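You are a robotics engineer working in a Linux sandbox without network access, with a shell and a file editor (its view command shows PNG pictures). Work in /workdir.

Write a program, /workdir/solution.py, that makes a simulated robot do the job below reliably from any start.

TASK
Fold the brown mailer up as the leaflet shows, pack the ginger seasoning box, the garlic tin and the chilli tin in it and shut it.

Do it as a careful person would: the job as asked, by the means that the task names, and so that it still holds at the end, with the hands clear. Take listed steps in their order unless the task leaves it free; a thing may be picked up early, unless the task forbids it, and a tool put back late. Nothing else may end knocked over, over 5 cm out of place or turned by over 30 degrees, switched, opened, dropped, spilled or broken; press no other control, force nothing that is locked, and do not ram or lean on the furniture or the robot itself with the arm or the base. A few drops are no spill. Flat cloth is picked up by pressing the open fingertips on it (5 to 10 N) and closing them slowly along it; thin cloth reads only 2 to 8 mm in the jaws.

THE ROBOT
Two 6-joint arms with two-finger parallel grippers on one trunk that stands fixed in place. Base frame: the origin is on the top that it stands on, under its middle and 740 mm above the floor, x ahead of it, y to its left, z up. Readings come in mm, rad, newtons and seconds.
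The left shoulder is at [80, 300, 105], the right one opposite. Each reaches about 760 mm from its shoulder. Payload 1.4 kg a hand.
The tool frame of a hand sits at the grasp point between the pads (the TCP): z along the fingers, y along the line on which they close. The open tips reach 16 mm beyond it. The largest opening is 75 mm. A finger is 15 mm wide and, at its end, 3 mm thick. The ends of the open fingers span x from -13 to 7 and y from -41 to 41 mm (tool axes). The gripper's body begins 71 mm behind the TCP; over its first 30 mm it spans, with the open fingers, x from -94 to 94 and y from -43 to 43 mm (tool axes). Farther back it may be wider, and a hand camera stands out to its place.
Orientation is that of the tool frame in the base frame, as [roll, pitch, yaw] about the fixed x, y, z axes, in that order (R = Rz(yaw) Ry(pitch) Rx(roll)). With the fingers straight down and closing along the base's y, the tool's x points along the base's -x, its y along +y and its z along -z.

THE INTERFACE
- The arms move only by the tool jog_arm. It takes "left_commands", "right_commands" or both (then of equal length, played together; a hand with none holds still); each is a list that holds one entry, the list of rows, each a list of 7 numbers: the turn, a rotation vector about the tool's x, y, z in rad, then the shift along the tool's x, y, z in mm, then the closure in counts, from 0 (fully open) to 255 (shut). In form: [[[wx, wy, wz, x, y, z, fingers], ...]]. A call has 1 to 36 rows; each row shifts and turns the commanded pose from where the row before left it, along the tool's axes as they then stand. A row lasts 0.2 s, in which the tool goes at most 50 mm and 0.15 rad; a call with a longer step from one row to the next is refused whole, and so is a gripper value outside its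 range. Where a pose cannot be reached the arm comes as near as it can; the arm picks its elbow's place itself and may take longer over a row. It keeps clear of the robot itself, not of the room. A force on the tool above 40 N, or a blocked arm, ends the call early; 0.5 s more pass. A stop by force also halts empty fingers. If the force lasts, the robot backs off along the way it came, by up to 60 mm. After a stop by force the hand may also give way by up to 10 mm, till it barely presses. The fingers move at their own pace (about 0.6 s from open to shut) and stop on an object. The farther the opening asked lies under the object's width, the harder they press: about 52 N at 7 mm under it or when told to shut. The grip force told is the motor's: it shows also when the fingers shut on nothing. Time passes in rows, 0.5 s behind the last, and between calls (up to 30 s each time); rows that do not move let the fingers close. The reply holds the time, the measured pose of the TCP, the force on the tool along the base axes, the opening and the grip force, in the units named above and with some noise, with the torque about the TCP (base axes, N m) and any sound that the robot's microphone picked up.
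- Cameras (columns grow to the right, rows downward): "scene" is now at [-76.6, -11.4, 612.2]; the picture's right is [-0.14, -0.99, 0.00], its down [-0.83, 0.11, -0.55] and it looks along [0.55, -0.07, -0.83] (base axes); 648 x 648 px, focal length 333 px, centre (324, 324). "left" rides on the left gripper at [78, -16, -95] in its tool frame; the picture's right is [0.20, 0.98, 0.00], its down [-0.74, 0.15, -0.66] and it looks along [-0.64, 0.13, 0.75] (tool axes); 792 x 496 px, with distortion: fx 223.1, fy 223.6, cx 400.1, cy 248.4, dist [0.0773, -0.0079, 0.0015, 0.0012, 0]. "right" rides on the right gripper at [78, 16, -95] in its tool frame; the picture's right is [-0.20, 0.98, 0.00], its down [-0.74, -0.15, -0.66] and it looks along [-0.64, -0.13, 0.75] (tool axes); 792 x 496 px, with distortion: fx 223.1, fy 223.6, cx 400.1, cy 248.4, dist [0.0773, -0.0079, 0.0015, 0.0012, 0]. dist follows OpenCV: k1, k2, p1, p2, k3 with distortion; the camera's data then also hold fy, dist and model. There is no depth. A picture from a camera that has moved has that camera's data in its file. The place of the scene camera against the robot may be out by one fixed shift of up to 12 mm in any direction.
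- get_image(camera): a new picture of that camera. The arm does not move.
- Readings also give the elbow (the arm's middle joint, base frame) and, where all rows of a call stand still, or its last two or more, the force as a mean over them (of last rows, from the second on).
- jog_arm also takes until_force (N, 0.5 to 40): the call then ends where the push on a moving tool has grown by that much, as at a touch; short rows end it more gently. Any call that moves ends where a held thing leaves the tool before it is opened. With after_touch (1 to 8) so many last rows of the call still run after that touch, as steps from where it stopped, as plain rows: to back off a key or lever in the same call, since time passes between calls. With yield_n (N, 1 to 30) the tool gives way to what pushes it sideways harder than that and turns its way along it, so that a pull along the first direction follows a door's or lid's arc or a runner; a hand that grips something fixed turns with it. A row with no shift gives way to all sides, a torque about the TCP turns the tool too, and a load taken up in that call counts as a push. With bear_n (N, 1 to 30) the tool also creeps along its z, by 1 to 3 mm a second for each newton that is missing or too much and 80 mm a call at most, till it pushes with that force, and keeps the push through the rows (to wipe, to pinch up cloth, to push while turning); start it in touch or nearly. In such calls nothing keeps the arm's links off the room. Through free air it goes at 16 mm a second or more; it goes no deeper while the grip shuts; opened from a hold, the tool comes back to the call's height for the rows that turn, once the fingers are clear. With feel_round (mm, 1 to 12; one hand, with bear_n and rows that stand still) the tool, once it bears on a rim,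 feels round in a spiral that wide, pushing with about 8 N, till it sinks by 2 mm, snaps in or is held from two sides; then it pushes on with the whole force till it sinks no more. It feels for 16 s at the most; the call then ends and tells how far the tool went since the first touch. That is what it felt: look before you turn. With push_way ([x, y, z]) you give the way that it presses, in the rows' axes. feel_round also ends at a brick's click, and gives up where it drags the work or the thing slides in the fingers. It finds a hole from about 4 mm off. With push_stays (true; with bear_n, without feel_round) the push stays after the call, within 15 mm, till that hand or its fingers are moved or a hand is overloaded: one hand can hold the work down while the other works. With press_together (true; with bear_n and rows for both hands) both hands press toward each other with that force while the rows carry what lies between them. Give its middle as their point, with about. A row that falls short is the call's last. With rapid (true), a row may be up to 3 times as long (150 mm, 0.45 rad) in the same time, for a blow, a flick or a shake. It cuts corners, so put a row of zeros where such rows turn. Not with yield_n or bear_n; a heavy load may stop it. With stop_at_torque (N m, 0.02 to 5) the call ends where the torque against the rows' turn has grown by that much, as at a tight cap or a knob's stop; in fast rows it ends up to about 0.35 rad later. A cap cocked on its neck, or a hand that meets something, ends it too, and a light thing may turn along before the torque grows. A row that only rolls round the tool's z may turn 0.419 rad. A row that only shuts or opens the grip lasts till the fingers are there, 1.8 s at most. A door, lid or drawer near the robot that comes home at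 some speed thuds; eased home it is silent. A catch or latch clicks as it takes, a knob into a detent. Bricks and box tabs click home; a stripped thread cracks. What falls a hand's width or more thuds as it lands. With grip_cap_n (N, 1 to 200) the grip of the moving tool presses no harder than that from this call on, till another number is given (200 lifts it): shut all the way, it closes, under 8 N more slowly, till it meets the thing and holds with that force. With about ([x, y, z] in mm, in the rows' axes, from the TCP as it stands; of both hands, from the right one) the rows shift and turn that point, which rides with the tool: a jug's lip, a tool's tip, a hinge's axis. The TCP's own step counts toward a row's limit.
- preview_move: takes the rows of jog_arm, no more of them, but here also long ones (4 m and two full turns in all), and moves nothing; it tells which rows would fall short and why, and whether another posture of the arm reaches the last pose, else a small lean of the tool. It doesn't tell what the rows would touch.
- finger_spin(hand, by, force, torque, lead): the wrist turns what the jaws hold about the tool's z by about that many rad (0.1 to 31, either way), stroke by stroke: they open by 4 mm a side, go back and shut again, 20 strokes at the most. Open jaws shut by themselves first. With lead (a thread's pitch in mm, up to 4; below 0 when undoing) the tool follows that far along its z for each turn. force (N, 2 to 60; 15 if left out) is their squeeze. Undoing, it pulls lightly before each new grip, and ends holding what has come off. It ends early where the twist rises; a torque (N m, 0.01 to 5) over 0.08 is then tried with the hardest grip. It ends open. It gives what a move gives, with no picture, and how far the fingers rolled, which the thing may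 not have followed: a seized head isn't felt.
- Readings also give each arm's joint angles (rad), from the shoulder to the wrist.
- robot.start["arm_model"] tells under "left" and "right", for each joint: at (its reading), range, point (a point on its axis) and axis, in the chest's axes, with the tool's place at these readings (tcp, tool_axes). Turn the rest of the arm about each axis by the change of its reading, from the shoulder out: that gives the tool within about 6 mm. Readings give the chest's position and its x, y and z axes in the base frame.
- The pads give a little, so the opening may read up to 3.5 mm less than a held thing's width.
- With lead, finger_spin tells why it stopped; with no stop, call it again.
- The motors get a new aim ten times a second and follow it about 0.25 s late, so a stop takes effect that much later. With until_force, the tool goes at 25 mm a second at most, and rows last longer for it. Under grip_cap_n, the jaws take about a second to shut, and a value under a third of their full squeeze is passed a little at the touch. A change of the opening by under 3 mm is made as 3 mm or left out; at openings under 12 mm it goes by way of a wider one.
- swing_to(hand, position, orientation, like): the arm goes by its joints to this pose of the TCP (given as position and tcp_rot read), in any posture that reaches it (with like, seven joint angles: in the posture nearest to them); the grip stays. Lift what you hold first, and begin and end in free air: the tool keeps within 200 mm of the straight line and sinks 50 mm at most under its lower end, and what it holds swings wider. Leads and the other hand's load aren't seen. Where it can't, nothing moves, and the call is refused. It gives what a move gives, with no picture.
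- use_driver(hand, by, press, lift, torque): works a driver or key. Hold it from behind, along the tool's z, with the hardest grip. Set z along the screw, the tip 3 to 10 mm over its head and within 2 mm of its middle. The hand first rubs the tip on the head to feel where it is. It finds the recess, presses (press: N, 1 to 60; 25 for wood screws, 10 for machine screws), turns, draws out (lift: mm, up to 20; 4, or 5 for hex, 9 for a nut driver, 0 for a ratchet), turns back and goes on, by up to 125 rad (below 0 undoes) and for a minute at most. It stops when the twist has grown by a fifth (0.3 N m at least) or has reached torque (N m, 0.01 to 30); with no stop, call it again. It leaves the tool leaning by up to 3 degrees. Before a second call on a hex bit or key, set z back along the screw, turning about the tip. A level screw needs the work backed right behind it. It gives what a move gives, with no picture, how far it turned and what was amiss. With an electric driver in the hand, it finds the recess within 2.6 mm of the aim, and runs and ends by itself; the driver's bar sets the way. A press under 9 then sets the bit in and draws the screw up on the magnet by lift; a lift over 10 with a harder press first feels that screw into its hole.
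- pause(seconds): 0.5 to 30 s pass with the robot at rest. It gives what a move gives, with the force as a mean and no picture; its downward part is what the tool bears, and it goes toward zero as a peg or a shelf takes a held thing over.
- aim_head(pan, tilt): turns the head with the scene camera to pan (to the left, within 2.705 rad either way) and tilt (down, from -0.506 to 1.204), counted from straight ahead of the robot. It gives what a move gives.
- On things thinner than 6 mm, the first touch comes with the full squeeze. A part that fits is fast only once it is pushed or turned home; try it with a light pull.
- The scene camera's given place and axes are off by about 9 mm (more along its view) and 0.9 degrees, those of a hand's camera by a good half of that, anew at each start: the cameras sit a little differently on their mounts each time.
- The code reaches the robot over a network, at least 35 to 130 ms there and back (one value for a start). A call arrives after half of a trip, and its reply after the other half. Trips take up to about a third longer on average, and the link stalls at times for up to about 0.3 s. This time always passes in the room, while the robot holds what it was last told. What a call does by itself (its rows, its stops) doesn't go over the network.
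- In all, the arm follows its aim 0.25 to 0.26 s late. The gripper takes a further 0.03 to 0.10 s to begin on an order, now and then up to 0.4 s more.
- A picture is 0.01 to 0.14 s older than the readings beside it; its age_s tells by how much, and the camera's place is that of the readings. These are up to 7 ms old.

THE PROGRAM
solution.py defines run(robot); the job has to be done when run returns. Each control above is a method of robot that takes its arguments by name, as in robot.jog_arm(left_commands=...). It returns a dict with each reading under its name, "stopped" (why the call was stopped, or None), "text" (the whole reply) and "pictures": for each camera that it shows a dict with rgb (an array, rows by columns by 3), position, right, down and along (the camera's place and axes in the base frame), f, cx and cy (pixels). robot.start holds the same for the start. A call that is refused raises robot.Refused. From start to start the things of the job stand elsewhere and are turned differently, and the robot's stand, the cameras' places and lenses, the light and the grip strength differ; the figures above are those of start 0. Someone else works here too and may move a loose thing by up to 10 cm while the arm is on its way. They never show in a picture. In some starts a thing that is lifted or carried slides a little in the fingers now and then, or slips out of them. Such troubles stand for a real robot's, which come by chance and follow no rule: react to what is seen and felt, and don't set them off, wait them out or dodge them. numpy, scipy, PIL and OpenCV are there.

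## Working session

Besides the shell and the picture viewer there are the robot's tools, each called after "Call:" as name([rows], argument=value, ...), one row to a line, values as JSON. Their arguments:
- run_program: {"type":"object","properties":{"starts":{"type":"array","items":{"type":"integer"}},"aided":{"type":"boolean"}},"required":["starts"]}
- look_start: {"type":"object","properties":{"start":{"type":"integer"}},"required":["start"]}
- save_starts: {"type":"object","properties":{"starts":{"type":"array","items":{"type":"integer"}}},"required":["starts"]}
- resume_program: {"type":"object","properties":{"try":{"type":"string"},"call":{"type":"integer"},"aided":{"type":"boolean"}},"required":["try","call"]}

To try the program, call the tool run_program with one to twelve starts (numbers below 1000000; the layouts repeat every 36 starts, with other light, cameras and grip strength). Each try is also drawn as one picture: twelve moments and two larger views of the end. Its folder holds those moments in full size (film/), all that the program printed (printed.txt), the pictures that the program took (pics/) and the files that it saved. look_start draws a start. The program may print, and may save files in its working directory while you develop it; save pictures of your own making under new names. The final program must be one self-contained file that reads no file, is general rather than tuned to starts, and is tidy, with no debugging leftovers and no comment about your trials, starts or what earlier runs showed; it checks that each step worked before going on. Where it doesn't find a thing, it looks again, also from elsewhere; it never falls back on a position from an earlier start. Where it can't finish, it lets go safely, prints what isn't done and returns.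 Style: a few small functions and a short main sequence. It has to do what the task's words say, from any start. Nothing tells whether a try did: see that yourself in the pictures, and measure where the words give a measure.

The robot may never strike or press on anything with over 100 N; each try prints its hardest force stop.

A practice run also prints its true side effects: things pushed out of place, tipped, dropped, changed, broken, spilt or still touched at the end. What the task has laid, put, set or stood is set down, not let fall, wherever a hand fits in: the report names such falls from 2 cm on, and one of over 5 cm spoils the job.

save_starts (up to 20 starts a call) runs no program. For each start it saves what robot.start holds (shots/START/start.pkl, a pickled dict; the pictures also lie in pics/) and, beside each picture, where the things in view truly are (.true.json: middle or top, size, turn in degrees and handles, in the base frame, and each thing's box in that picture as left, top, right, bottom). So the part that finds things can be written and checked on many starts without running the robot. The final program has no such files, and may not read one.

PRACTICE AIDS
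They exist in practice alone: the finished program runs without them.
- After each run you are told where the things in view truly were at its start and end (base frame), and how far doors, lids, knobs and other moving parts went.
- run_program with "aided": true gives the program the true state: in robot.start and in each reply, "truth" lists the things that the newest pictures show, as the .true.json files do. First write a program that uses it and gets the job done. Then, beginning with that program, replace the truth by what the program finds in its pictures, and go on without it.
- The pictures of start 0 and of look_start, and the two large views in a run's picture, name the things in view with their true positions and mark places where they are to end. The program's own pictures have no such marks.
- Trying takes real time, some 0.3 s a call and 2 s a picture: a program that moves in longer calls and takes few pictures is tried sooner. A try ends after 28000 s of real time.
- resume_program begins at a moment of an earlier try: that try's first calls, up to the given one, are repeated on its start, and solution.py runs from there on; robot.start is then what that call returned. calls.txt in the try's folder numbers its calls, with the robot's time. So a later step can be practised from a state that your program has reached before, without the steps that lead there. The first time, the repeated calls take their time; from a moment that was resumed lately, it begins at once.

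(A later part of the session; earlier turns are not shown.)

View /workdir/out/a.png

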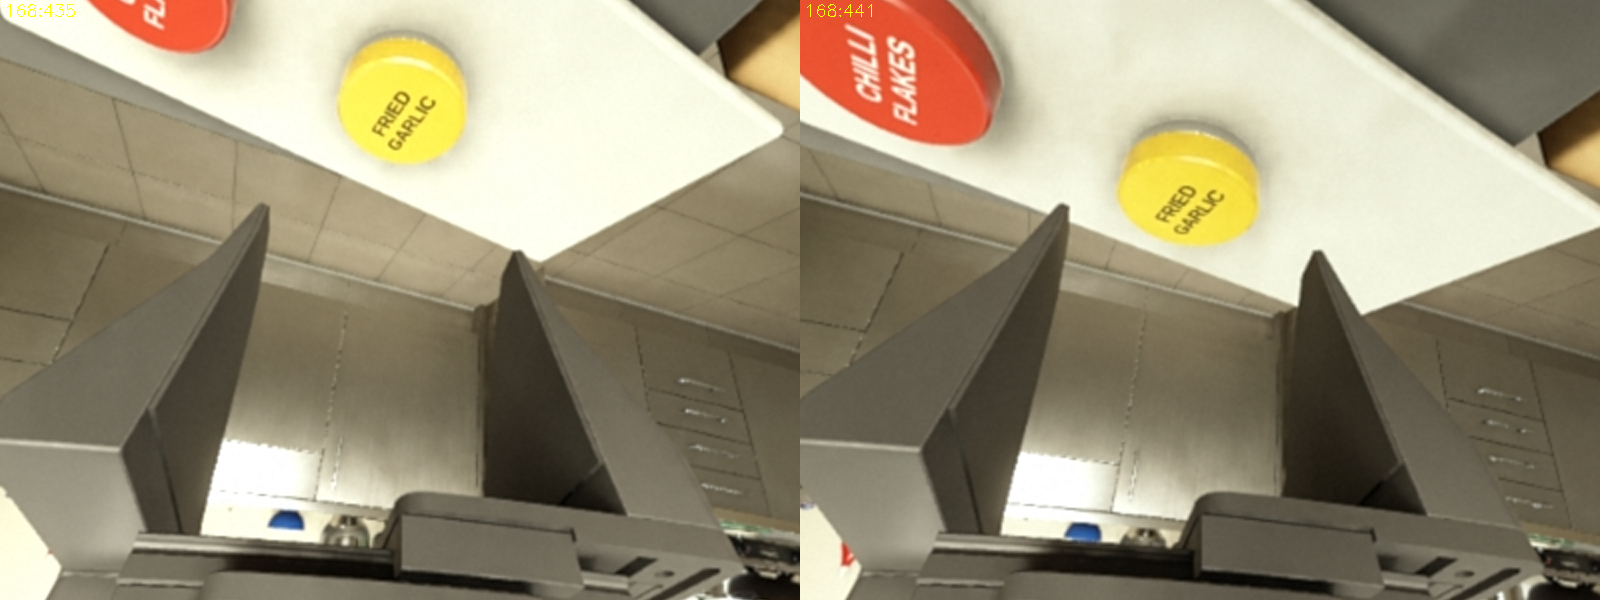

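```bash
cd /workdir && wc src/*.py && cat src/f_skills.py
```

```text
   66   215  1622 src/a_geometry.py
  147  1049  6880 src/b_arm.py
  183  1157  8499 src/c_box.py
  318  2367 17664 src/d_view.py
  290  1896 15137 src/e_rig.py
  694  4358 32810 src/f_skills.py
  233  1235  9664 src/g_main.py
    2     8    66 src/z_dev.py
 1933 12285 92342 total
# ---------------------------------------------------------------- handling
# At the folding place the front wall faces the robot, so v grows toward the right hand.

WALL = 63.5
SET = 28  # rows for which a fold is held, so that the card keeps it
SIGN = {'left': '-', 'right': '+'}


def backed(goal, by, way=None):
    """The same goal, drawn back along the fingers (or shifted along a way)."""
    p, R, opening = goal
    return p + by * (-R[:, 2] if way is None else way), R, opening


def tips(arm):
    """Where the middle between the fingertips is."""
    p, R = arm.pose()
    return p + TIP * R[:, 2]


def corner(R):
    """How far the middle of a leaning fingertip lies above its lower corner."""
    return 7 * abs(R[2, 0]) * Z


def outward(box, hand, degrees=0):
    """The level way from the box to a hand's side, or turned from there toward the front."""
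    a = np.radians(degrees)
    return box.way(np.sin(a), -SIDE[hand] * np.cos(a), 0)


def stand_by(rig, box, hand):
    """Takes a hand to the side, where it is clear of the box and its camera sees it."""
    place = vec(max(box.middle[0] - 40, 240), SIDE[hand] * np.clip(270 + SIDE[hand] * box.middle[1], 250, 360), 170)
    out = outward(box, hand, 45)
    goals = ([(place + X * ahead, lean(-out, tilt, out), SHUT)] for tilt in (10, 25) for ahead in (0, 40))
    rig.swing({hand: rig.choose(hand, goals)[0]}, 120)


def bears(arm, touch, pressed):
    """Whether a hand that was sent on from a touch to a pressing goal is held up near the touch."""
    place = arm.pose()[0]
    return np.linalg.norm(place - touch[0]) < 20 and 2 * place[2] > touch[0][2] + pressed[0][2]


def press_down(rig, hand, stances, force):
    """Presses with the fingertips in the first of some stances (tool axes, point) that the arm can take.

    Gives the goal of the touch; or None, with the hand drawn back, if nothing bears the fingertips there."""
    def path(R, point):
        goal = tip_at(point + corner(R), R, SHUT)
        return [backed(backed(goal, 60), 60, Z), backed(goal, 50, Z), backed(goal, 5, Z), goal,
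                rig.arms[hand].pressing(goal, -force * Z, point)]

    goals = rig.choose(hand, (path(*stance) for stance in stances))
    rig.swing({hand: goals[0]})
    rig.reach(hand, goals[1:3], 2)
    if rig.move({hand: goals[3:]}, 5):
        rig.move({hand: [rig.arms[hand].pressing(goals[3], -0.75 * force * Z, tips(rig.arms[hand]))]}, 5)
    if bears(rig.arms[hand], *goals[3:]):
        return goals[3]
    let_go(rig, hand, goals[3])
    return None


def hold(rig, box, hand):
    """Presses the base down, the hand leaning off to its own side and to the front."""
    def stance(v, tilt, swivel):
        out = outward(box, hand, swivel)
        return lean(-out, tilt, out), box.at(25, -SIDE[hand] * v, CARD)

    stances = (stance(v, *angles) for angles in ((45, 45), (40, 35), (35, 45)) for v in (25, 0, -20))
    touch = press_down(rig, hand, stances, 18)
    if not touch:
        raise Failed(f'the {hand} hand does not get to hold the base down')
    return touch


def withdraw(rig, hand):
    """Lets go of whatever a hand touches, and draws it back along its fingers and up."""
    arm = rig.arms[hand]
    rig.anchor(hand)
    arm.forget_aim()
    p, R, _ = arm.goal
    loose = p, R, min(arm.gap + 20, OPEN)
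    for far, way in product((110, 70), (Z - 2 * R[:, 2], -R[:, 2], Z)):
        goals = [loose, backed(loose, far, unit(way))]
        if rig.can(hand, goals[1:], 0, by=-np.inf):
            rig.move({hand: goals}, 12, grip_cap_n=200)
            return


def let_go(rig, hand, goal):
    rig.leave(hand, [backed(goal, 3, Z)], 8)
    rig.leave(hand, [backed(goal, 50, Z), backed(backed(goal, 70), 70, Z)])


def lever(rig, box, hand, panel, spots, leans, hold=0):
    """One fingertip presses into the crease, the other shuts on the flap's edge, and the hand leans in.

    Each spot is a place along the crease, and how far the fingers point away from the robot there."""
    arm, (_, point, flat, _) = rig.arms[hand], PANELS[panel]
    way, wide = box.way(*flat), min(WALL * np.cos(np.radians(box[panel])) + 10, OPEN)

    def on_pivot(stance, angle, opening, up=0):
        pivot, R, _ = stance
        return tip_at(pivot + corner(R) + up * Z, turn(np.cross(way, Z), angle) @ R, opening, -np.sign(R[:, 1] @ way))

    def pressing(stance, angle, gap, opening):
        return *arm.pressing(on_pivot(stance, angle, gap), -18 * Z, stance[0])[:2], opening

    stances = [(box.at(*(point - 2 * flat)[:2] + along * abs(flat[1::-1]), CARD), lean(X, slant, side * np.cross(way, Z)), far)
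               for far in leans for along, slant in spots for side in (1, -1)]
    stance = next((s for s in stances if rig.can(hand, [
        on_pivot(s, -2, wide, 70), pressing(s, -2, wide, wide), pressing(s, s[2], 60, 60), on_pivot(s, s[2], 40, 3),
        on_pivot(s, s[2], OPEN, 3), on_pivot(s, 0, OPEN, 70)], 0.06, by=-10)), None)
    if stance is None:
        raise Failed(f'the {hand} arm finds no way to the {panel} flap')
    rig.swing({hand: on_pivot(stance, -2, wide, 70)})
    rig.reach(hand, [on_pivot(stance, -2, wide, 4)], 1.5)
    rig.move({hand: [on_pivot(stance, -2, wide), pressing(stance, -2, wide, wide)]}, 5)
    rig.play({hand: [(arm.aim, SHUT)]}, hold=4, grip_cap_n=22)
    gap = arm.gap
    far = stance[2] if gap > 15 else 20 * (panel == 'front')  # shut jaws have drawn the flap upright already
    rig.move({hand: [pressing(stance, a, gap, SHUT) for a in np.linspace(0, far, 6)[1:]]}, 20, hold=hold)
    arm.opening = wide = min(gap + 12, OPEN)
    rig.leave(hand, [on_pivot(stance, far, wide, 3)], 14, grip_cap_n=200)
    rig.leave(hand, [on_pivot(stance, far / 2, OPEN, 12), on_pivot(stance, 0, OPEN, 70)])


def carry(rig, box, hand, place):
    """Pinches the front wall, slides the blank to a place and turns it there as far as the wrist goes."""
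    arm, wide = rig.arms[hand], WALL * np.cos(np.radians(box['front'])) + 20
    shift, spin = place[:2] - box.state[:2], (place[2] - box.state[2] + 45) % 360 - 45
    stages = [Box(*box.state[:3] + (*shift * min(i / 5, 1), spin * max(i - 5, 0) / 18)) for i in range(24)]

    def path(v, side, count):
        def at(stage, up, opening, u=55):
            R = frame(-Z, stage.way(0, side, 0))
            return tip_at(stage.at(u, v, 10.5 + up), R, opening, -np.sign(R[:, 1] @ stage.way(1, 0, 0)))

        end = stages[count - 1]
        return ([at(box, 62, wide, 50), at(box, 0, wide, 50), at(box, 0, SHUT)]
                + [at(stage, 5, SHUT) for stage in stages[:count]]
                + [at(end, 1, SHUT), at(end, 1, 30, 52), at(end, 20, 55, 50), at(end, 62, 60, 50)]), end

    options = (path(v, side, count) for count in range(24, 3, -2) for v in (-30, 30) for side in (1, -1))
    goals, end = next((option for option in options if rig.can(hand, option[0], 0.06)), (None, None))
    if goals is None:
        raise Failed(f'the {hand} arm finds no way to turn the blank')
    rig.swing({hand: goals[0]})
    rig.reach(hand, goals[1:2], 3)
    rig.move({hand: goals[2:3]}, 15, hold=3)
    rig.move({hand: goals[3:-3]}, 25)
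    rig.leave(hand, goals[-3:], 20)
    box.state[:3] = end.state[:3]


def fold_back(rig, box):
    """The left hand forks the overhanging lid and lifts it; then it grips it and bears the back wall down."""
    arm, inward = rig.arms['left'], box.way(0, 1, 0)

    def fork(back, lid, opening, clear=0, v=-86, push=0, press=0):
        state = box.bent({'back': back, 'lid': lid})
        up, along = state.way(0, 0, 1, 'lid'), state.way(1, 0, 0, 'lid')
        point = state.at(-146, v, -clear, 'lid')
        R = frame(inward + along * np.interp(back, (0, 100), (0, 0.5))
                  + up * np.interp(back, (0, 105, 160), (-0.36, 0, 0.45)), along)
        return arm.pressing(tip_at(point, R, opening, -np.sign(R[:, 1] @ up)), push * up - press * Z, point)

    holder = hold(rig, box, 'right')
    start = box['back']
    rig.swing({'left': backed(fork(start, 0, 70, 14, -152), 60, Z)})
    rig.reach('left', [fork(start, 0, 70, 14, -152)], 3, 20)
    rig.move({'left': [fork(start, 0, 70, 14)]}, 20)
    rig.move({'left': [fork(a, 5, np.interp(a, (0, 100), (70, 20)), push=a / 45)
                       for a in np.linspace(start, 105, 9)]}, 22)
    rig.move({'left': [fork(112, -12, SHUT, push=3)]}, 5, hold=4, grip_cap_n=25)
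    rig.move({'left': [fork(124, -22, SHUT, push=4)]}, 10)
    rig.move({'left': [fork(124, -22, SHUT, push=2.5, press=4)]}, 10)
    let_go(rig, 'right', holder)
    stand_by(rig, box, 'right')
    rig.move({'left': [fork(134, -20, SHUT, push=1, press=6), fork(142, -20, SHUT, push=1, press=12)]}, 8)
    for press in range(15, 38, 3):
        rig.move({'left': [fork(148, -20, SHUT, push=1, press=press)]}, 3, hold=1)
        if tips(arm)[2] < 45 or np.linalg.norm(arm.force) > 32:
            break
    rig.play({'left': [(arm.aim, SHUT)]}, hold=SET)
    rig.leave('left', [fork(back, lid, SHUT) for back, lid in ((140, -20), (125, -12), (105, -5), (94, 0))], 15)
    rig.leave('left', [fork(92, 0, 50, 25), fork(92, 0, 50, 25, -190)], grip_cap_n=200)


def on_front(rig, hand, box, angle, opening, press=0):
    """The goal that has the top of the front wall between the fingers, with the hand leaning off to its side."""
    state, out = box.bent({'front': angle}), outward(box, hand)
    R = frame(state.way(-1, 0, 0, 'front') - out * np.tan(np.radians(34)), out)
    point = state.at(95, -SIDE[hand] * rig.arms[hand].spot, CARD / 2, 'front')
    return rig.arms[hand].pressing(tip_at(point, R, opening), -press * Z, point)


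def tipped(rig, box, hand, degrees):
    """The goal at which the hand on the front wall has tipped the mailer about the base's edge on its own side."""
    out, (p, R, opening) = outward(box, hand), on_front(rig, hand, box, box['front'], SHUT)
    pivot, tilt = box.middle + 98 * out, turn(np.cross(Z, out), degrees)
    return pivot + tilt @ (p - pivot), tilt @ R, opening


def grip_front(rig, box, hand, place):
    """Takes the front wall at a spot from which the arm can slide the mailer to a place."""
    arm, there = rig.arms[hand], Box(*place)
    for arm.spot in (52, 36, 20, 0, -20):
        goal = on_front(rig, hand, box, box['front'], 40)
        over = backed(goal, 40, box.way(1, 0, 0, 'front'))
        if rig.can(hand, [backed(over, 55, Z), over, goal,
                          *(on_front(rig, hand, there, a, SHUT) for a in (box['front'], 89))]):
            break
    rig.swing({hand: backed(over, 55, Z)}, 130)
    rig.reach(hand, [over, goal], 3, 25)
    rig.move({hand: [on_front(rig, hand, box, box['front'], SHUT)]}, hold=3)
    rig.holder = hand


def release_front(rig, box):
    hand, rig.holder = rig.holder, None
    if hand:
        goal = on_front(rig, hand, box, box['front'], 40)
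        rig.leave(hand, [(*goal[:2], SHUT), goal, backed(goal, 40, box.way(0.3, 0, 1)), backed(goal, 90, Z)], 20)
        stand_by(rig, box, hand)
        likely = 88 if box['outer-'] > 80 else 64
        look(rig, box, {'front': (likely - 20, likely, likely + 15)})


def hold_front(rig, box, hand, angle, place):
    """Has a hand slide the mailer to a place by its front wall, and press it down with the wall at an angle."""
    if rig.holder != hand:
        if SIDE[hand] * (box.state[1] - place[1]) > 90:  # it has got too near to that arm
            hold_front(rig, box, OTHER[hand], box['front'], place)
        release_front(rig, box)
        grip_front(rig, box, hand, place)
    if rig.arms[hand].gap < 1:
        raise Failed(f'the {hand} hand has missed the front wall')
    box.state[:3] = place
    rig.move({hand: [on_front(rig, hand, box, box['front'], SHUT)]}, 10, hold=1)
    rig.move({hand: [on_front(rig, hand, box, a, SHUT, 10) for a in np.linspace(box['front'], angle, 3)]}, 8)
    box['front'] = angle
    look(rig, box, {})
    if np.linalg.norm(box.state[:2] - place[:2]) > 35:
        raise Failed('the mailer has not come along')


def fold_front_ear(rig, box, hand):
    """One finger leads the ear round its crease; then the jaws press it toward the wall."""
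    s, out = -SIDE[hand], outward(box, hand)
    inward, down = box.way(0, 0, 1, 'front'), box.way(-1, 0, 0, 'front')

    def path(tilt, slant):
        def at(n, e, opening):
            R = frame(down - out * np.tan(np.radians(tilt)) + inward * np.tan(np.radians(slant)), out)
            return tip_at(box.at(86, s * (95 + e), n, 'front'), R, opening, np.sign(R[:, 1] @ inward))

        return [backed(at(-26, 36, SHUT), 70, Z), at(-26, 36, SHUT), at(0, 36, SHUT), at(24, 27, 26), at(36, 2, 44),
                at(34, -24, 38), at(26, -30, 27), at(44, -26, 46), at(56, 0, 58), backed(at(56, 10, 60), 80, Z)]

    goals = rig.choose(hand, [path(tilt, slant) for slant in (0, -10, -18) for tilt in (20, 10, 30)])
    rig.swing({hand: goals[0]}, 130)
    rig.move({hand: goals[1:7]}, 12, hold=SET)
    rig.leave(hand, goals[7:], 18)


def fold_back_ear(rig, box, hand):
    """A fingertip sweeps a back ear in and well past square."""
    arm, s, ear = rig.arms[hand], -SIDE[hand], 'back ear' + SIGN[hand]

    def path(first):
        def on_ear(angle, off=0, push=0):
            state = box.bent({ear: angle})
            out = outward(box, hand, np.interp(angle, (40, 140), (first, 40)))
            R = lean(-out, 56, np.cross(out, Z) * s)
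            point = state.at(-71, s * 137, -6 - off, ear)
            return arm.pressing(tip_at(point, R, SHUT), push * state.way(0, 0, 1, ear), point)

        start = min(box[ear], 90)
        return ([backed(on_ear(start, 18), 70), on_ear(start, 18)]
                + [on_ear(a, push=a / 90) for a in np.linspace(start, 150, 8)]
                + [on_ear(a) for a in (125, 95, 65)] + [backed(on_ear(60, 8), 70)])

    goals = rig.choose(hand, map(path, (0, 10, 20, 30)))
    rig.swing({hand: goals[0]})
    rig.move({hand: goals[1:10]}, 16, hold=SET)
    rig.leave(hand, goals[10:], 20)


def raise_back(rig, box, hand):
    """A fingertip behind the root of a wing nudges the back wall upright."""
    def path(swivel):
        out = outward(box, hand, swivel)
        R = lean(-out, 45, np.cross(out, Z) * -SIDE[hand])

        def behind(angle, v, off):
            state = box.bent({'back': angle, 'lid': 0})
            return tip_at(state.at(-160, -SIDE[hand] * v, -6 - off, 'lid'), R, SHUT)

        start = behind(box['back'], 175, 25)
        return [backed(start, 30), behind(box['back'], 98, 25), behind(80, 98, 0), behind(97, 98, 0),
                behind(70, 98, 15), behind(70, 180, 15)]

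    goals = rig.choose(hand, map(path, (0, 10, 20)))
    rig.swing({hand: goals[0]}, 130)
    rig.move({hand: goals[:4]}, 15, hold=2)
    rig.leave(hand, goals[4:], 20)
< truncated lines 321-378 >
...ws(16, 13, press)]}, hold=2, grip_cap_n=200)
        if rig.clicks >= enough:
            break
        rig.move({hand: [jaws(SHUT, 13, press)]}, hold=5, grip_cap_n=15)
    rig.move({hand: [jaws(16, 13, 20)]}, 4, hold=2, grip_cap_n=200)
    rig.leave(hand, [jaws(16, 24), jaws(30, 24), jaws(30, 100, 0, -20, 40)], 15)
    return rig.clicks >= enough


# ---------------------------------------------------------------- shutting

def fold_tuck(rig, box, hand):
    """The jaws take the tuck flap by its corner and turn it about its crease."""
    arm, s, out = rig.arms[hand], -SIDE[hand], outward(box, hand)

    def path(slant, back):
        def at(tuck, opening, lid=box['lid']):
            state = box.bent({'lid': lid, 'tuck': tuck})
            down = state.way(1, 0, 0, 'tuck')
            R = frame(-out + down * np.tan(np.radians(slant)), down)
            return tip_at(state.at(-256, s * 58, CARD / 2, 'tuck'), R, opening)

        start, lid = box['tuck'], box['lid']
        return ([backed(at(start, 50), 50), at(start, 50), at(start, SHUT)]
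                + [at(a, SHUT, np.interp(a, (0, 125), (lid, back))) for a in np.linspace(start, 125, 8)[1:]]
                + [at(a, SHUT, np.interp(a, (70, 125), (lid, back))) for a in (100, 75)]
                + [at(72, 40), backed(at(72, 40), 50)])

    goals = rig.choose(hand, [path(slant, back) for slant in (30, 20, 10, 0) for back in (box['lid'], -22)])
    rig.swing({hand: goals[0]}, 150)
    rig.move({hand: goals[:3]}, 20, hold=3)
    rig.move({hand: goals[3:10]}, 22, hold=SET)
    rig.leave(hand, goals[10:], 22)


def fold_wing(rig, box, hand):
    """One finger leads a wing round its crease; then the jaws press it toward the lid."""
    s, out = -SIDE[hand], outward(box, hand)
    inward, down = box.way(0, 0, 1, 'lid'), box.way(1, 0, 0, 'lid')

    def path(tilt):
        R = frame(-out + down * np.tan(np.radians(tilt)), down)

        def at(n, e, opening):
            return tip_at(box.at(-171, s * (87.4 + e), n, 'lid'), R, opening, np.sign(R[:, 1] @ inward))

        give = 10 * (box['wing' + SIGN[hand]] < 45)  # the lid leans forward before a flat wing turns
        return [at(-28, 90, SHUT), at(-28, 40, SHUT), at(0, 40, SHUT), at(19 + give, 37, 30), at(33 + give, 25, 50),
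                at(40 + give, 5, 60), at(37 + give / 2, -18, 54), at(28, -34, 34), at(16, -38, 16),
                at(44, -30, 48), at(64, 0, 68), at(64, 70, 68)]

    goals = rig.choose(hand, map(path, (25, 32, 40, 18)))
    rig.swing({hand: goals[0]}, 130)
    rig.move({hand: goals[1:9]}, 12, hold=SET)
    rig.leave(hand, goals[9:], 18)


def hold_rim(rig, box, hand, slants):
    """Presses the box down by the top of a side wall, the hand leaning out and by one of some slants to the front."""
    def stance(v, tilt, slant):
        out, back = outward(box, hand), box.way(-1, 0, 0)
        return turn(np.cross(-out, Z), tilt) @ lean(back, slant, -back), box.at(0, -SIDE[hand] * v, 66)

    for v in (93.5, 90, 97):
        touch = press_down(rig, hand, (stance(v, tilt, slant) for tilt in (42, 32) for slant in slants), 12)
        if touch:
            return touch
        look(rig, box, {})
    raise Failed(f'the {hand} hand does not find the rim')


def lid_at(box, angle, tuck=None):
    """The box with its lid leaning forward by an angle from upright."""
    return box.bent({'lid': angle + 90 - box['back'], 'tuck': box['tuck'] if tuck is None else tuck})


def press_lid(rig, box, hand):
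    """The fingertips push the lid forward and down, which takes the wings into the box."""
    arm, out, start = rig.arms[hand], outward(box, hand), box['back'] + box['lid'] - 90

    def path(swivel):
        R = lean(-out, swivel, out)

        def at(angle, clear=0, press=0):
            state = lid_at(box, angle)
            point = state.at(-212, 0, -clear, 'lid') - box.way(1, 0, 0) * 6 * np.cos(np.radians(angle))
            return arm.pressing(tip_at(point + corner(R), R, SHUT), press * state.way(0, 0, 1, 'lid'), point)

        return ([backed(at(start, 20), 40, Z), at(start, 20)] + [at(a, press=1) for a in np.linspace(start, 77, 9)]
                + [at(60), at(42, 5), backed(at(42, 10), 50, Z)])

    goals = rig.choose(hand, map(path, (20, 30, 40)))
    rig.swing({hand: goals[0]}, 215)
    rig.move({hand: goals[1:11]}, 10, hold=SET)
    rig.leave(hand, goals[11:], 15)


def tuck_in(rig, box, hand):
    """Astride the lid's edge, one fingertip turns the tuck flap in while the other takes the lid down."""
    arm, out, forward = rig.arms[hand], outward(box, hand), box.way(1, 0, 0)
    start = box['back'] + box['lid'] - 90

    def path(swivel):
        def between(rear, front, push=0, press=0):
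            R = frame(unit(np.cross(front - rear, box.way(0, -1, 0))) - out * np.tan(np.radians(swivel)), out)
            goal = tip_at((rear + front) / 2 + corner(R), R, np.linalg.norm(front - rear))
            return arm.pressing(goal, -push * forward - press * Z, rear)

        def astride(angle, tuck, rear, push=0, clear=0):
            state = lid_at(box, angle, tuck)
            return between(state.at(rear - 230, 0, -clear, 'lid'), state.at(-271, 0, -clear, 'tuck'), push, push / 2)

        def on_top(angle, rear, press=0, clear=0):
            point = lid_at(box, angle).at(rear - 230, 0, -clear, 'lid')
            return between(point, point + 70 * forward, 0, press)

        first = astride(start, box['tuck'], 25, clear=6)
        return [backed(first, 45, Z), first, astride(45, 85, 28, 0.5), astride(45, 104, 32, 1.4),
                astride(47, 124, 36, 2.4), astride(58, 123, 40, 2.4), astride(68, 116, 44, 2), on_top(72, 44, 1),
                on_top(78, 30, 2), on_top(85, 20, 3), on_top(91, 18, 8), on_top(88, 18), on_top(88, 18, clear=70)]

    goals = rig.choose(hand, map(path, (20, 30, 40)))
    rig.swing({hand: goals[0]}, 180)
    rig.reach(hand, goals[1:2], 1.5)
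    rig.move({hand: goals[2:11]}, 8, hold=2 * SET)
    rig.leave(hand, goals[11:], 12)


# ---------------------------------------------------------------- packing

LOOKOUTS = np.array([(240, 500, 0), (130, 590, 0), (270, 300, 0), (250, 80, 0), (300, 620, 0)], float)


def homeward(point):
    """Headings for the left hand's camera side at a point, from the easiest on."""
    return np.degrees(np.arctan2(*(base_of('left') - point)[1::-1])) + vec(0, 40, -40, 80, -80, 110, -110)


def look_down(rig, point):
    """A picture that the left hand's camera takes from well above a point."""
    spots = (point + X * ahead for ahead in (0, 50, 100))
    goals = ([backed(tip_at(spot, lean(-heading(side), tilt, heading(side)), OPEN), 180)]
             for spot in spots for tilt in (0, 15, 30) for side in homeward(spot))
    rig.swing({'left': rig.choose('left', goals, avoid=[rig.box], by=10)[0]}, 120, graze=15)
    return rig.view('left')


def seek(rig, name, last=None):
    """Looks for one of the goods: where it was last seen, then all over the table."""
    for point in ([] if last is None else [last]) + [None, *LOOKOUTS]:
        with suppress(Failed):
            found = find_goods(rig.view('scene') if point is None else look_down(rig, point), name)
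            if found:
                return found
    raise Failed(f'the {name} is not to be seen')


def seek_board(rig, near):
    """Looks for the board near a point, then all over the table."""
    rig.park('left')
    for point in (None, near, near + (40, -50, 0), *LOOKOUTS):
        with suppress(Failed):
            board = find_board(rig.view('scene'), near) if point is None else find_board(look_down(rig, point), point)
            if board:
                rig.board = board
                return
    raise Failed('the board is not to be seen')


def dragging(arm, touch, shifts, press, pull=0):
    """The goals at which the fingertips bear on what they touch, and draw it along to some shifts from there."""
    point, way = touch[0] + TIP * touch[1][:, 2], [0 * Z, 0 * Z, *shifts]
    return [arm.pressing(backed(touch, 1, b), press * (0.4 * unit(b - a) - Z) + pull, point + b)
            for a, b in zip(way, way[1:])]


def drag(rig, hand, touch, shifts, press):
    """Draws a thing along with the fingertips, pulling harder where it lags, and lifts off. Gives how far it came."""
    def came():
        return (tips(arm) - touch[0] - TIP * touch[1][:, 2]) * (1, 1, 0)

    arm, pull = rig.arms[hand], 0
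    goals = dragging(arm, touch, shifts, press)
    rig.move({hand: goals[:1]}, 5)
    rig.move({hand: goals[1:]}, 12, hold=1)
    for _ in range(2):
        pull += 0.25 * (shifts[-1] - came()).clip(-12, 12)
        rig.move({hand: dragging(arm, touch, shifts, press, pull)[-1:]}, 8, hold=1)
    shift = came()
    rig.leave(hand, [backed(touch, 1, shift), backed(touch, 1, shift + 70 * Z)], 12)
    return shift


def drag_board(rig, place):
    """The open fingertips press on the board, where they are clear of the goods, and draw it to a place."""
    arm, (middle, length) = rig.arms['left'], rig.board
    view = rig.view('scene')
    goods = [found[0] for found in (find_goods(view, name) for name in GOODS) if found]

    def room(offset):
        ends = middle + offset + np.outer((-42, 42), heading(length + 90))
        return min((np.linalg.norm(ends - point, axis=1).min() for point in goods), default=0)

    def path(side):
        touch = tip_at(middle + offset, frame(-Z, heading(length + side)), OPEN)
        return [backed(touch, 70, Z), backed(touch, 5, Z), touch, *dragging(arm, touch, shifts, 15),
                backed(touch, 1, shifts[-1] + 70 * Z)]

    offset = max(np.outer((0, -20, 20), heading(length)), key=lambda offset: min(room(offset), 38))
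    near, far = sorted((middle, place), key=lambda point: point[1])
    round_base = near + (np.clip(min(255, far[0]) - near[0], 0, None), min(15, far[1] - near[1]), 0)
    shifts = [round_base, (round_base + place) / 2, place] - middle
    goals = rig.choose('left', map(path, (0, 180, 30, -30, 150, -150, 90, -90)), avoid=[rig.box])
    rig.swing({'left': goals[0]})
    rig.reach('left', goals[1:2], 2)
    rig.board = Board(middle + drag(rig, 'left', goals[2], shifts, 15), length)
    seek_board(rig, rig.board.middle)


def push_right(rig, box, by):
    """The left hand's open fingertips push the shut box to the right."""
    out = outward(box, 'left')
    touch = tip_at(box.at(0, -102, 30), lean(-out, 20, out), OPEN)
    end = backed(touch, by, -Y)
    rig.swing({'left': backed(touch, 25, out + 2 * Z)})
    rig.move({'left': [backed(touch, 12, out), touch, end, backed(end, 12, out), backed(end, 25, out + 2 * Z)]}, 15)
    box.state[1] -= by


def grasp_at(point, camera, tilt, opening):
    """The goal that has the fingertips low on the sides of a thing that stands on a point."""
    R = lean(-heading(camera), tilt, heading(camera))
    return tip_at(point + 5 * Z + corner(R) + 4 * heading(camera), R, opening)


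def check_held(rig, name):
    if abs(rig.arms['left'].gap - GOODS[name].width) > 6:
        raise Failed(f'the {name} is not in the hand')


def pick(rig, name, found, tilt):
    """The left hand comes down on one of the goods, looking twice whether it is still there, and lifts it."""
    arm, goods = rig.arms['left'], GOODS[name]

    def path(point, length):
        sides = homeward(point)
        if goods.length > goods.width:
            sides = sorted((length, length + 180), key=lambda side: -np.cos(np.radians(side - sides[0])))
        goals = (grasp_at(point, side, tilt, OPEN) for side in sides)
        return rig.choose('left', ([backed(goal, 70, Z), backed(goal, 26, Z), goal] for goal in goals), avoid=[rig.box], by=4)

    def sighted():
        return find_goods(rig.view('left'), name, rig.board.height_at(found[0]))

    rig.swing({'left': path(*found)[0]})
    found = sighted()
    if not found:
        raise Failed(f'the {name} is not where it was')
    goals = path(*found)
    rig.swing({'left': goals[0]})
    rig.reach('left', goals[1:2], 1.5)
    if np.linalg.norm((sighted() or found)[0] - found[0]) > 8:
        raise Failed(f'the {name} has been moved')
    rig.reach('left', goals[2:], 2, 12)
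    if arm.pose()[0][2] > goals[2][0][2] + 6:
        raise Failed(f'the fingers do not get down beside the {name}')
    rig.play({'left': [(arm.aim, SHUT)]}, hold=5, grip_cap_n=25)
    check_held(rig, name)
    rig.picked = arm.goal
    rig.move({'left': [backed(arm.goal, 28, Z)]}, 12)
    check_held(rig, name)


def over_floor(box, berth, u, v, up):
    """The goal for a hand, turned as a berth needs it, at some height over a grasp on the box's floor."""
    return backed(grasp_at(box.at(u, v, CARD), box.state[2] + berth.side, berth.lean, SHUT), up, Z)


def put(rig, box, name, berth, miss):
    """The left hand carries what it holds low to the box and sets it down in a berth, allowing for a known miss."""
    def at(v, up):
        return over_floor(box, berth, 0, v - miss, up)

    arm, wide = rig.arms['left'], berth.v + 8.5 * np.sign(berth.v)
    look(rig, box, {})
    rig.swing({'left': at(-175, 35)}, 50)
    check_held(rig, name)
    rig.move({'left': [at(-175, 78), at(wide, 78)]}, 25)
    check_held(rig, name)
    rig.reach('left', [at(wide, 36)], 2)
    check_held(rig, name)
    rig.reach('left', [at(wide, 6), at(berth.v, 5)], 2, 10)
    rig.move({'left': [at(berth.v, 0)]}, 5, hold=1)
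    check_held(rig, name)
    rig.move({'left': [(*arm.goal[:2], GOODS[name].width + 7)]}, hold=2, grip_cap_n=200)
    rig.picked = None
    rig.leave('left', [(*at(v, 82)[:2], arm.opening) for v in (berth.v, -175)], 20)


def slide(rig, box, hand, berth, spot, shift):
    """The fingertips, turned as for a berth, come down on a thing in or beside the box and slide it by some (u, v)."""
    aside = over_floor(box, berth, 0, -175 * SIDE[hand], 82)
    rig.swing({hand: aside}, 50)
    rig.move({hand: [over_floor(box, berth, *spot, 80)]}, 25)
    rig.reach(hand, [over_floor(box, berth, *spot, 36)], 2)
    rig.move({hand: [over_floor(box, berth, *spot, 3)]}, 3, until_force=6)
    drag(rig, hand, rig.arms[hand].goal, [box.way(*shift, 0)], 8)
    rig.leave(hand, [aside], 15)
    stand_by(rig, box, hand)


def slide_inside(rig, box, start, end):
    """One hand holds the box down while the other slides a thing in it from a (u, v) to another."""
    hand = 'left' if start[1] < 0 else 'right'
    holder = hold_rim(rig, box, OTHER[hand], (30, 20))
    slide(rig, box, hand, Berth(0, 15, -90 * SIDE[hand]), np.clip(start, (-18, -57), (18, 57)), end - start)
    let_go(rig, OTHER[hand], holder)
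    stand_by(rig, box, OTHER[hand])


def put_back(rig):
    """Sets what the left hand may still carry down where it was taken up."""
    picked, rig.picked = rig.picked, None
    if picked and rig.arms['left'].gap > 10:
        rig.move({'left': [backed(rig.arms['left'].goal, max(100 - tips(rig.arms['left'])[2], 0), Z)]}, 15)
        rig.swing({'left': backed(picked, 70, Z)})
        rig.move({'left': [picked]}, 8, hold=1)
```

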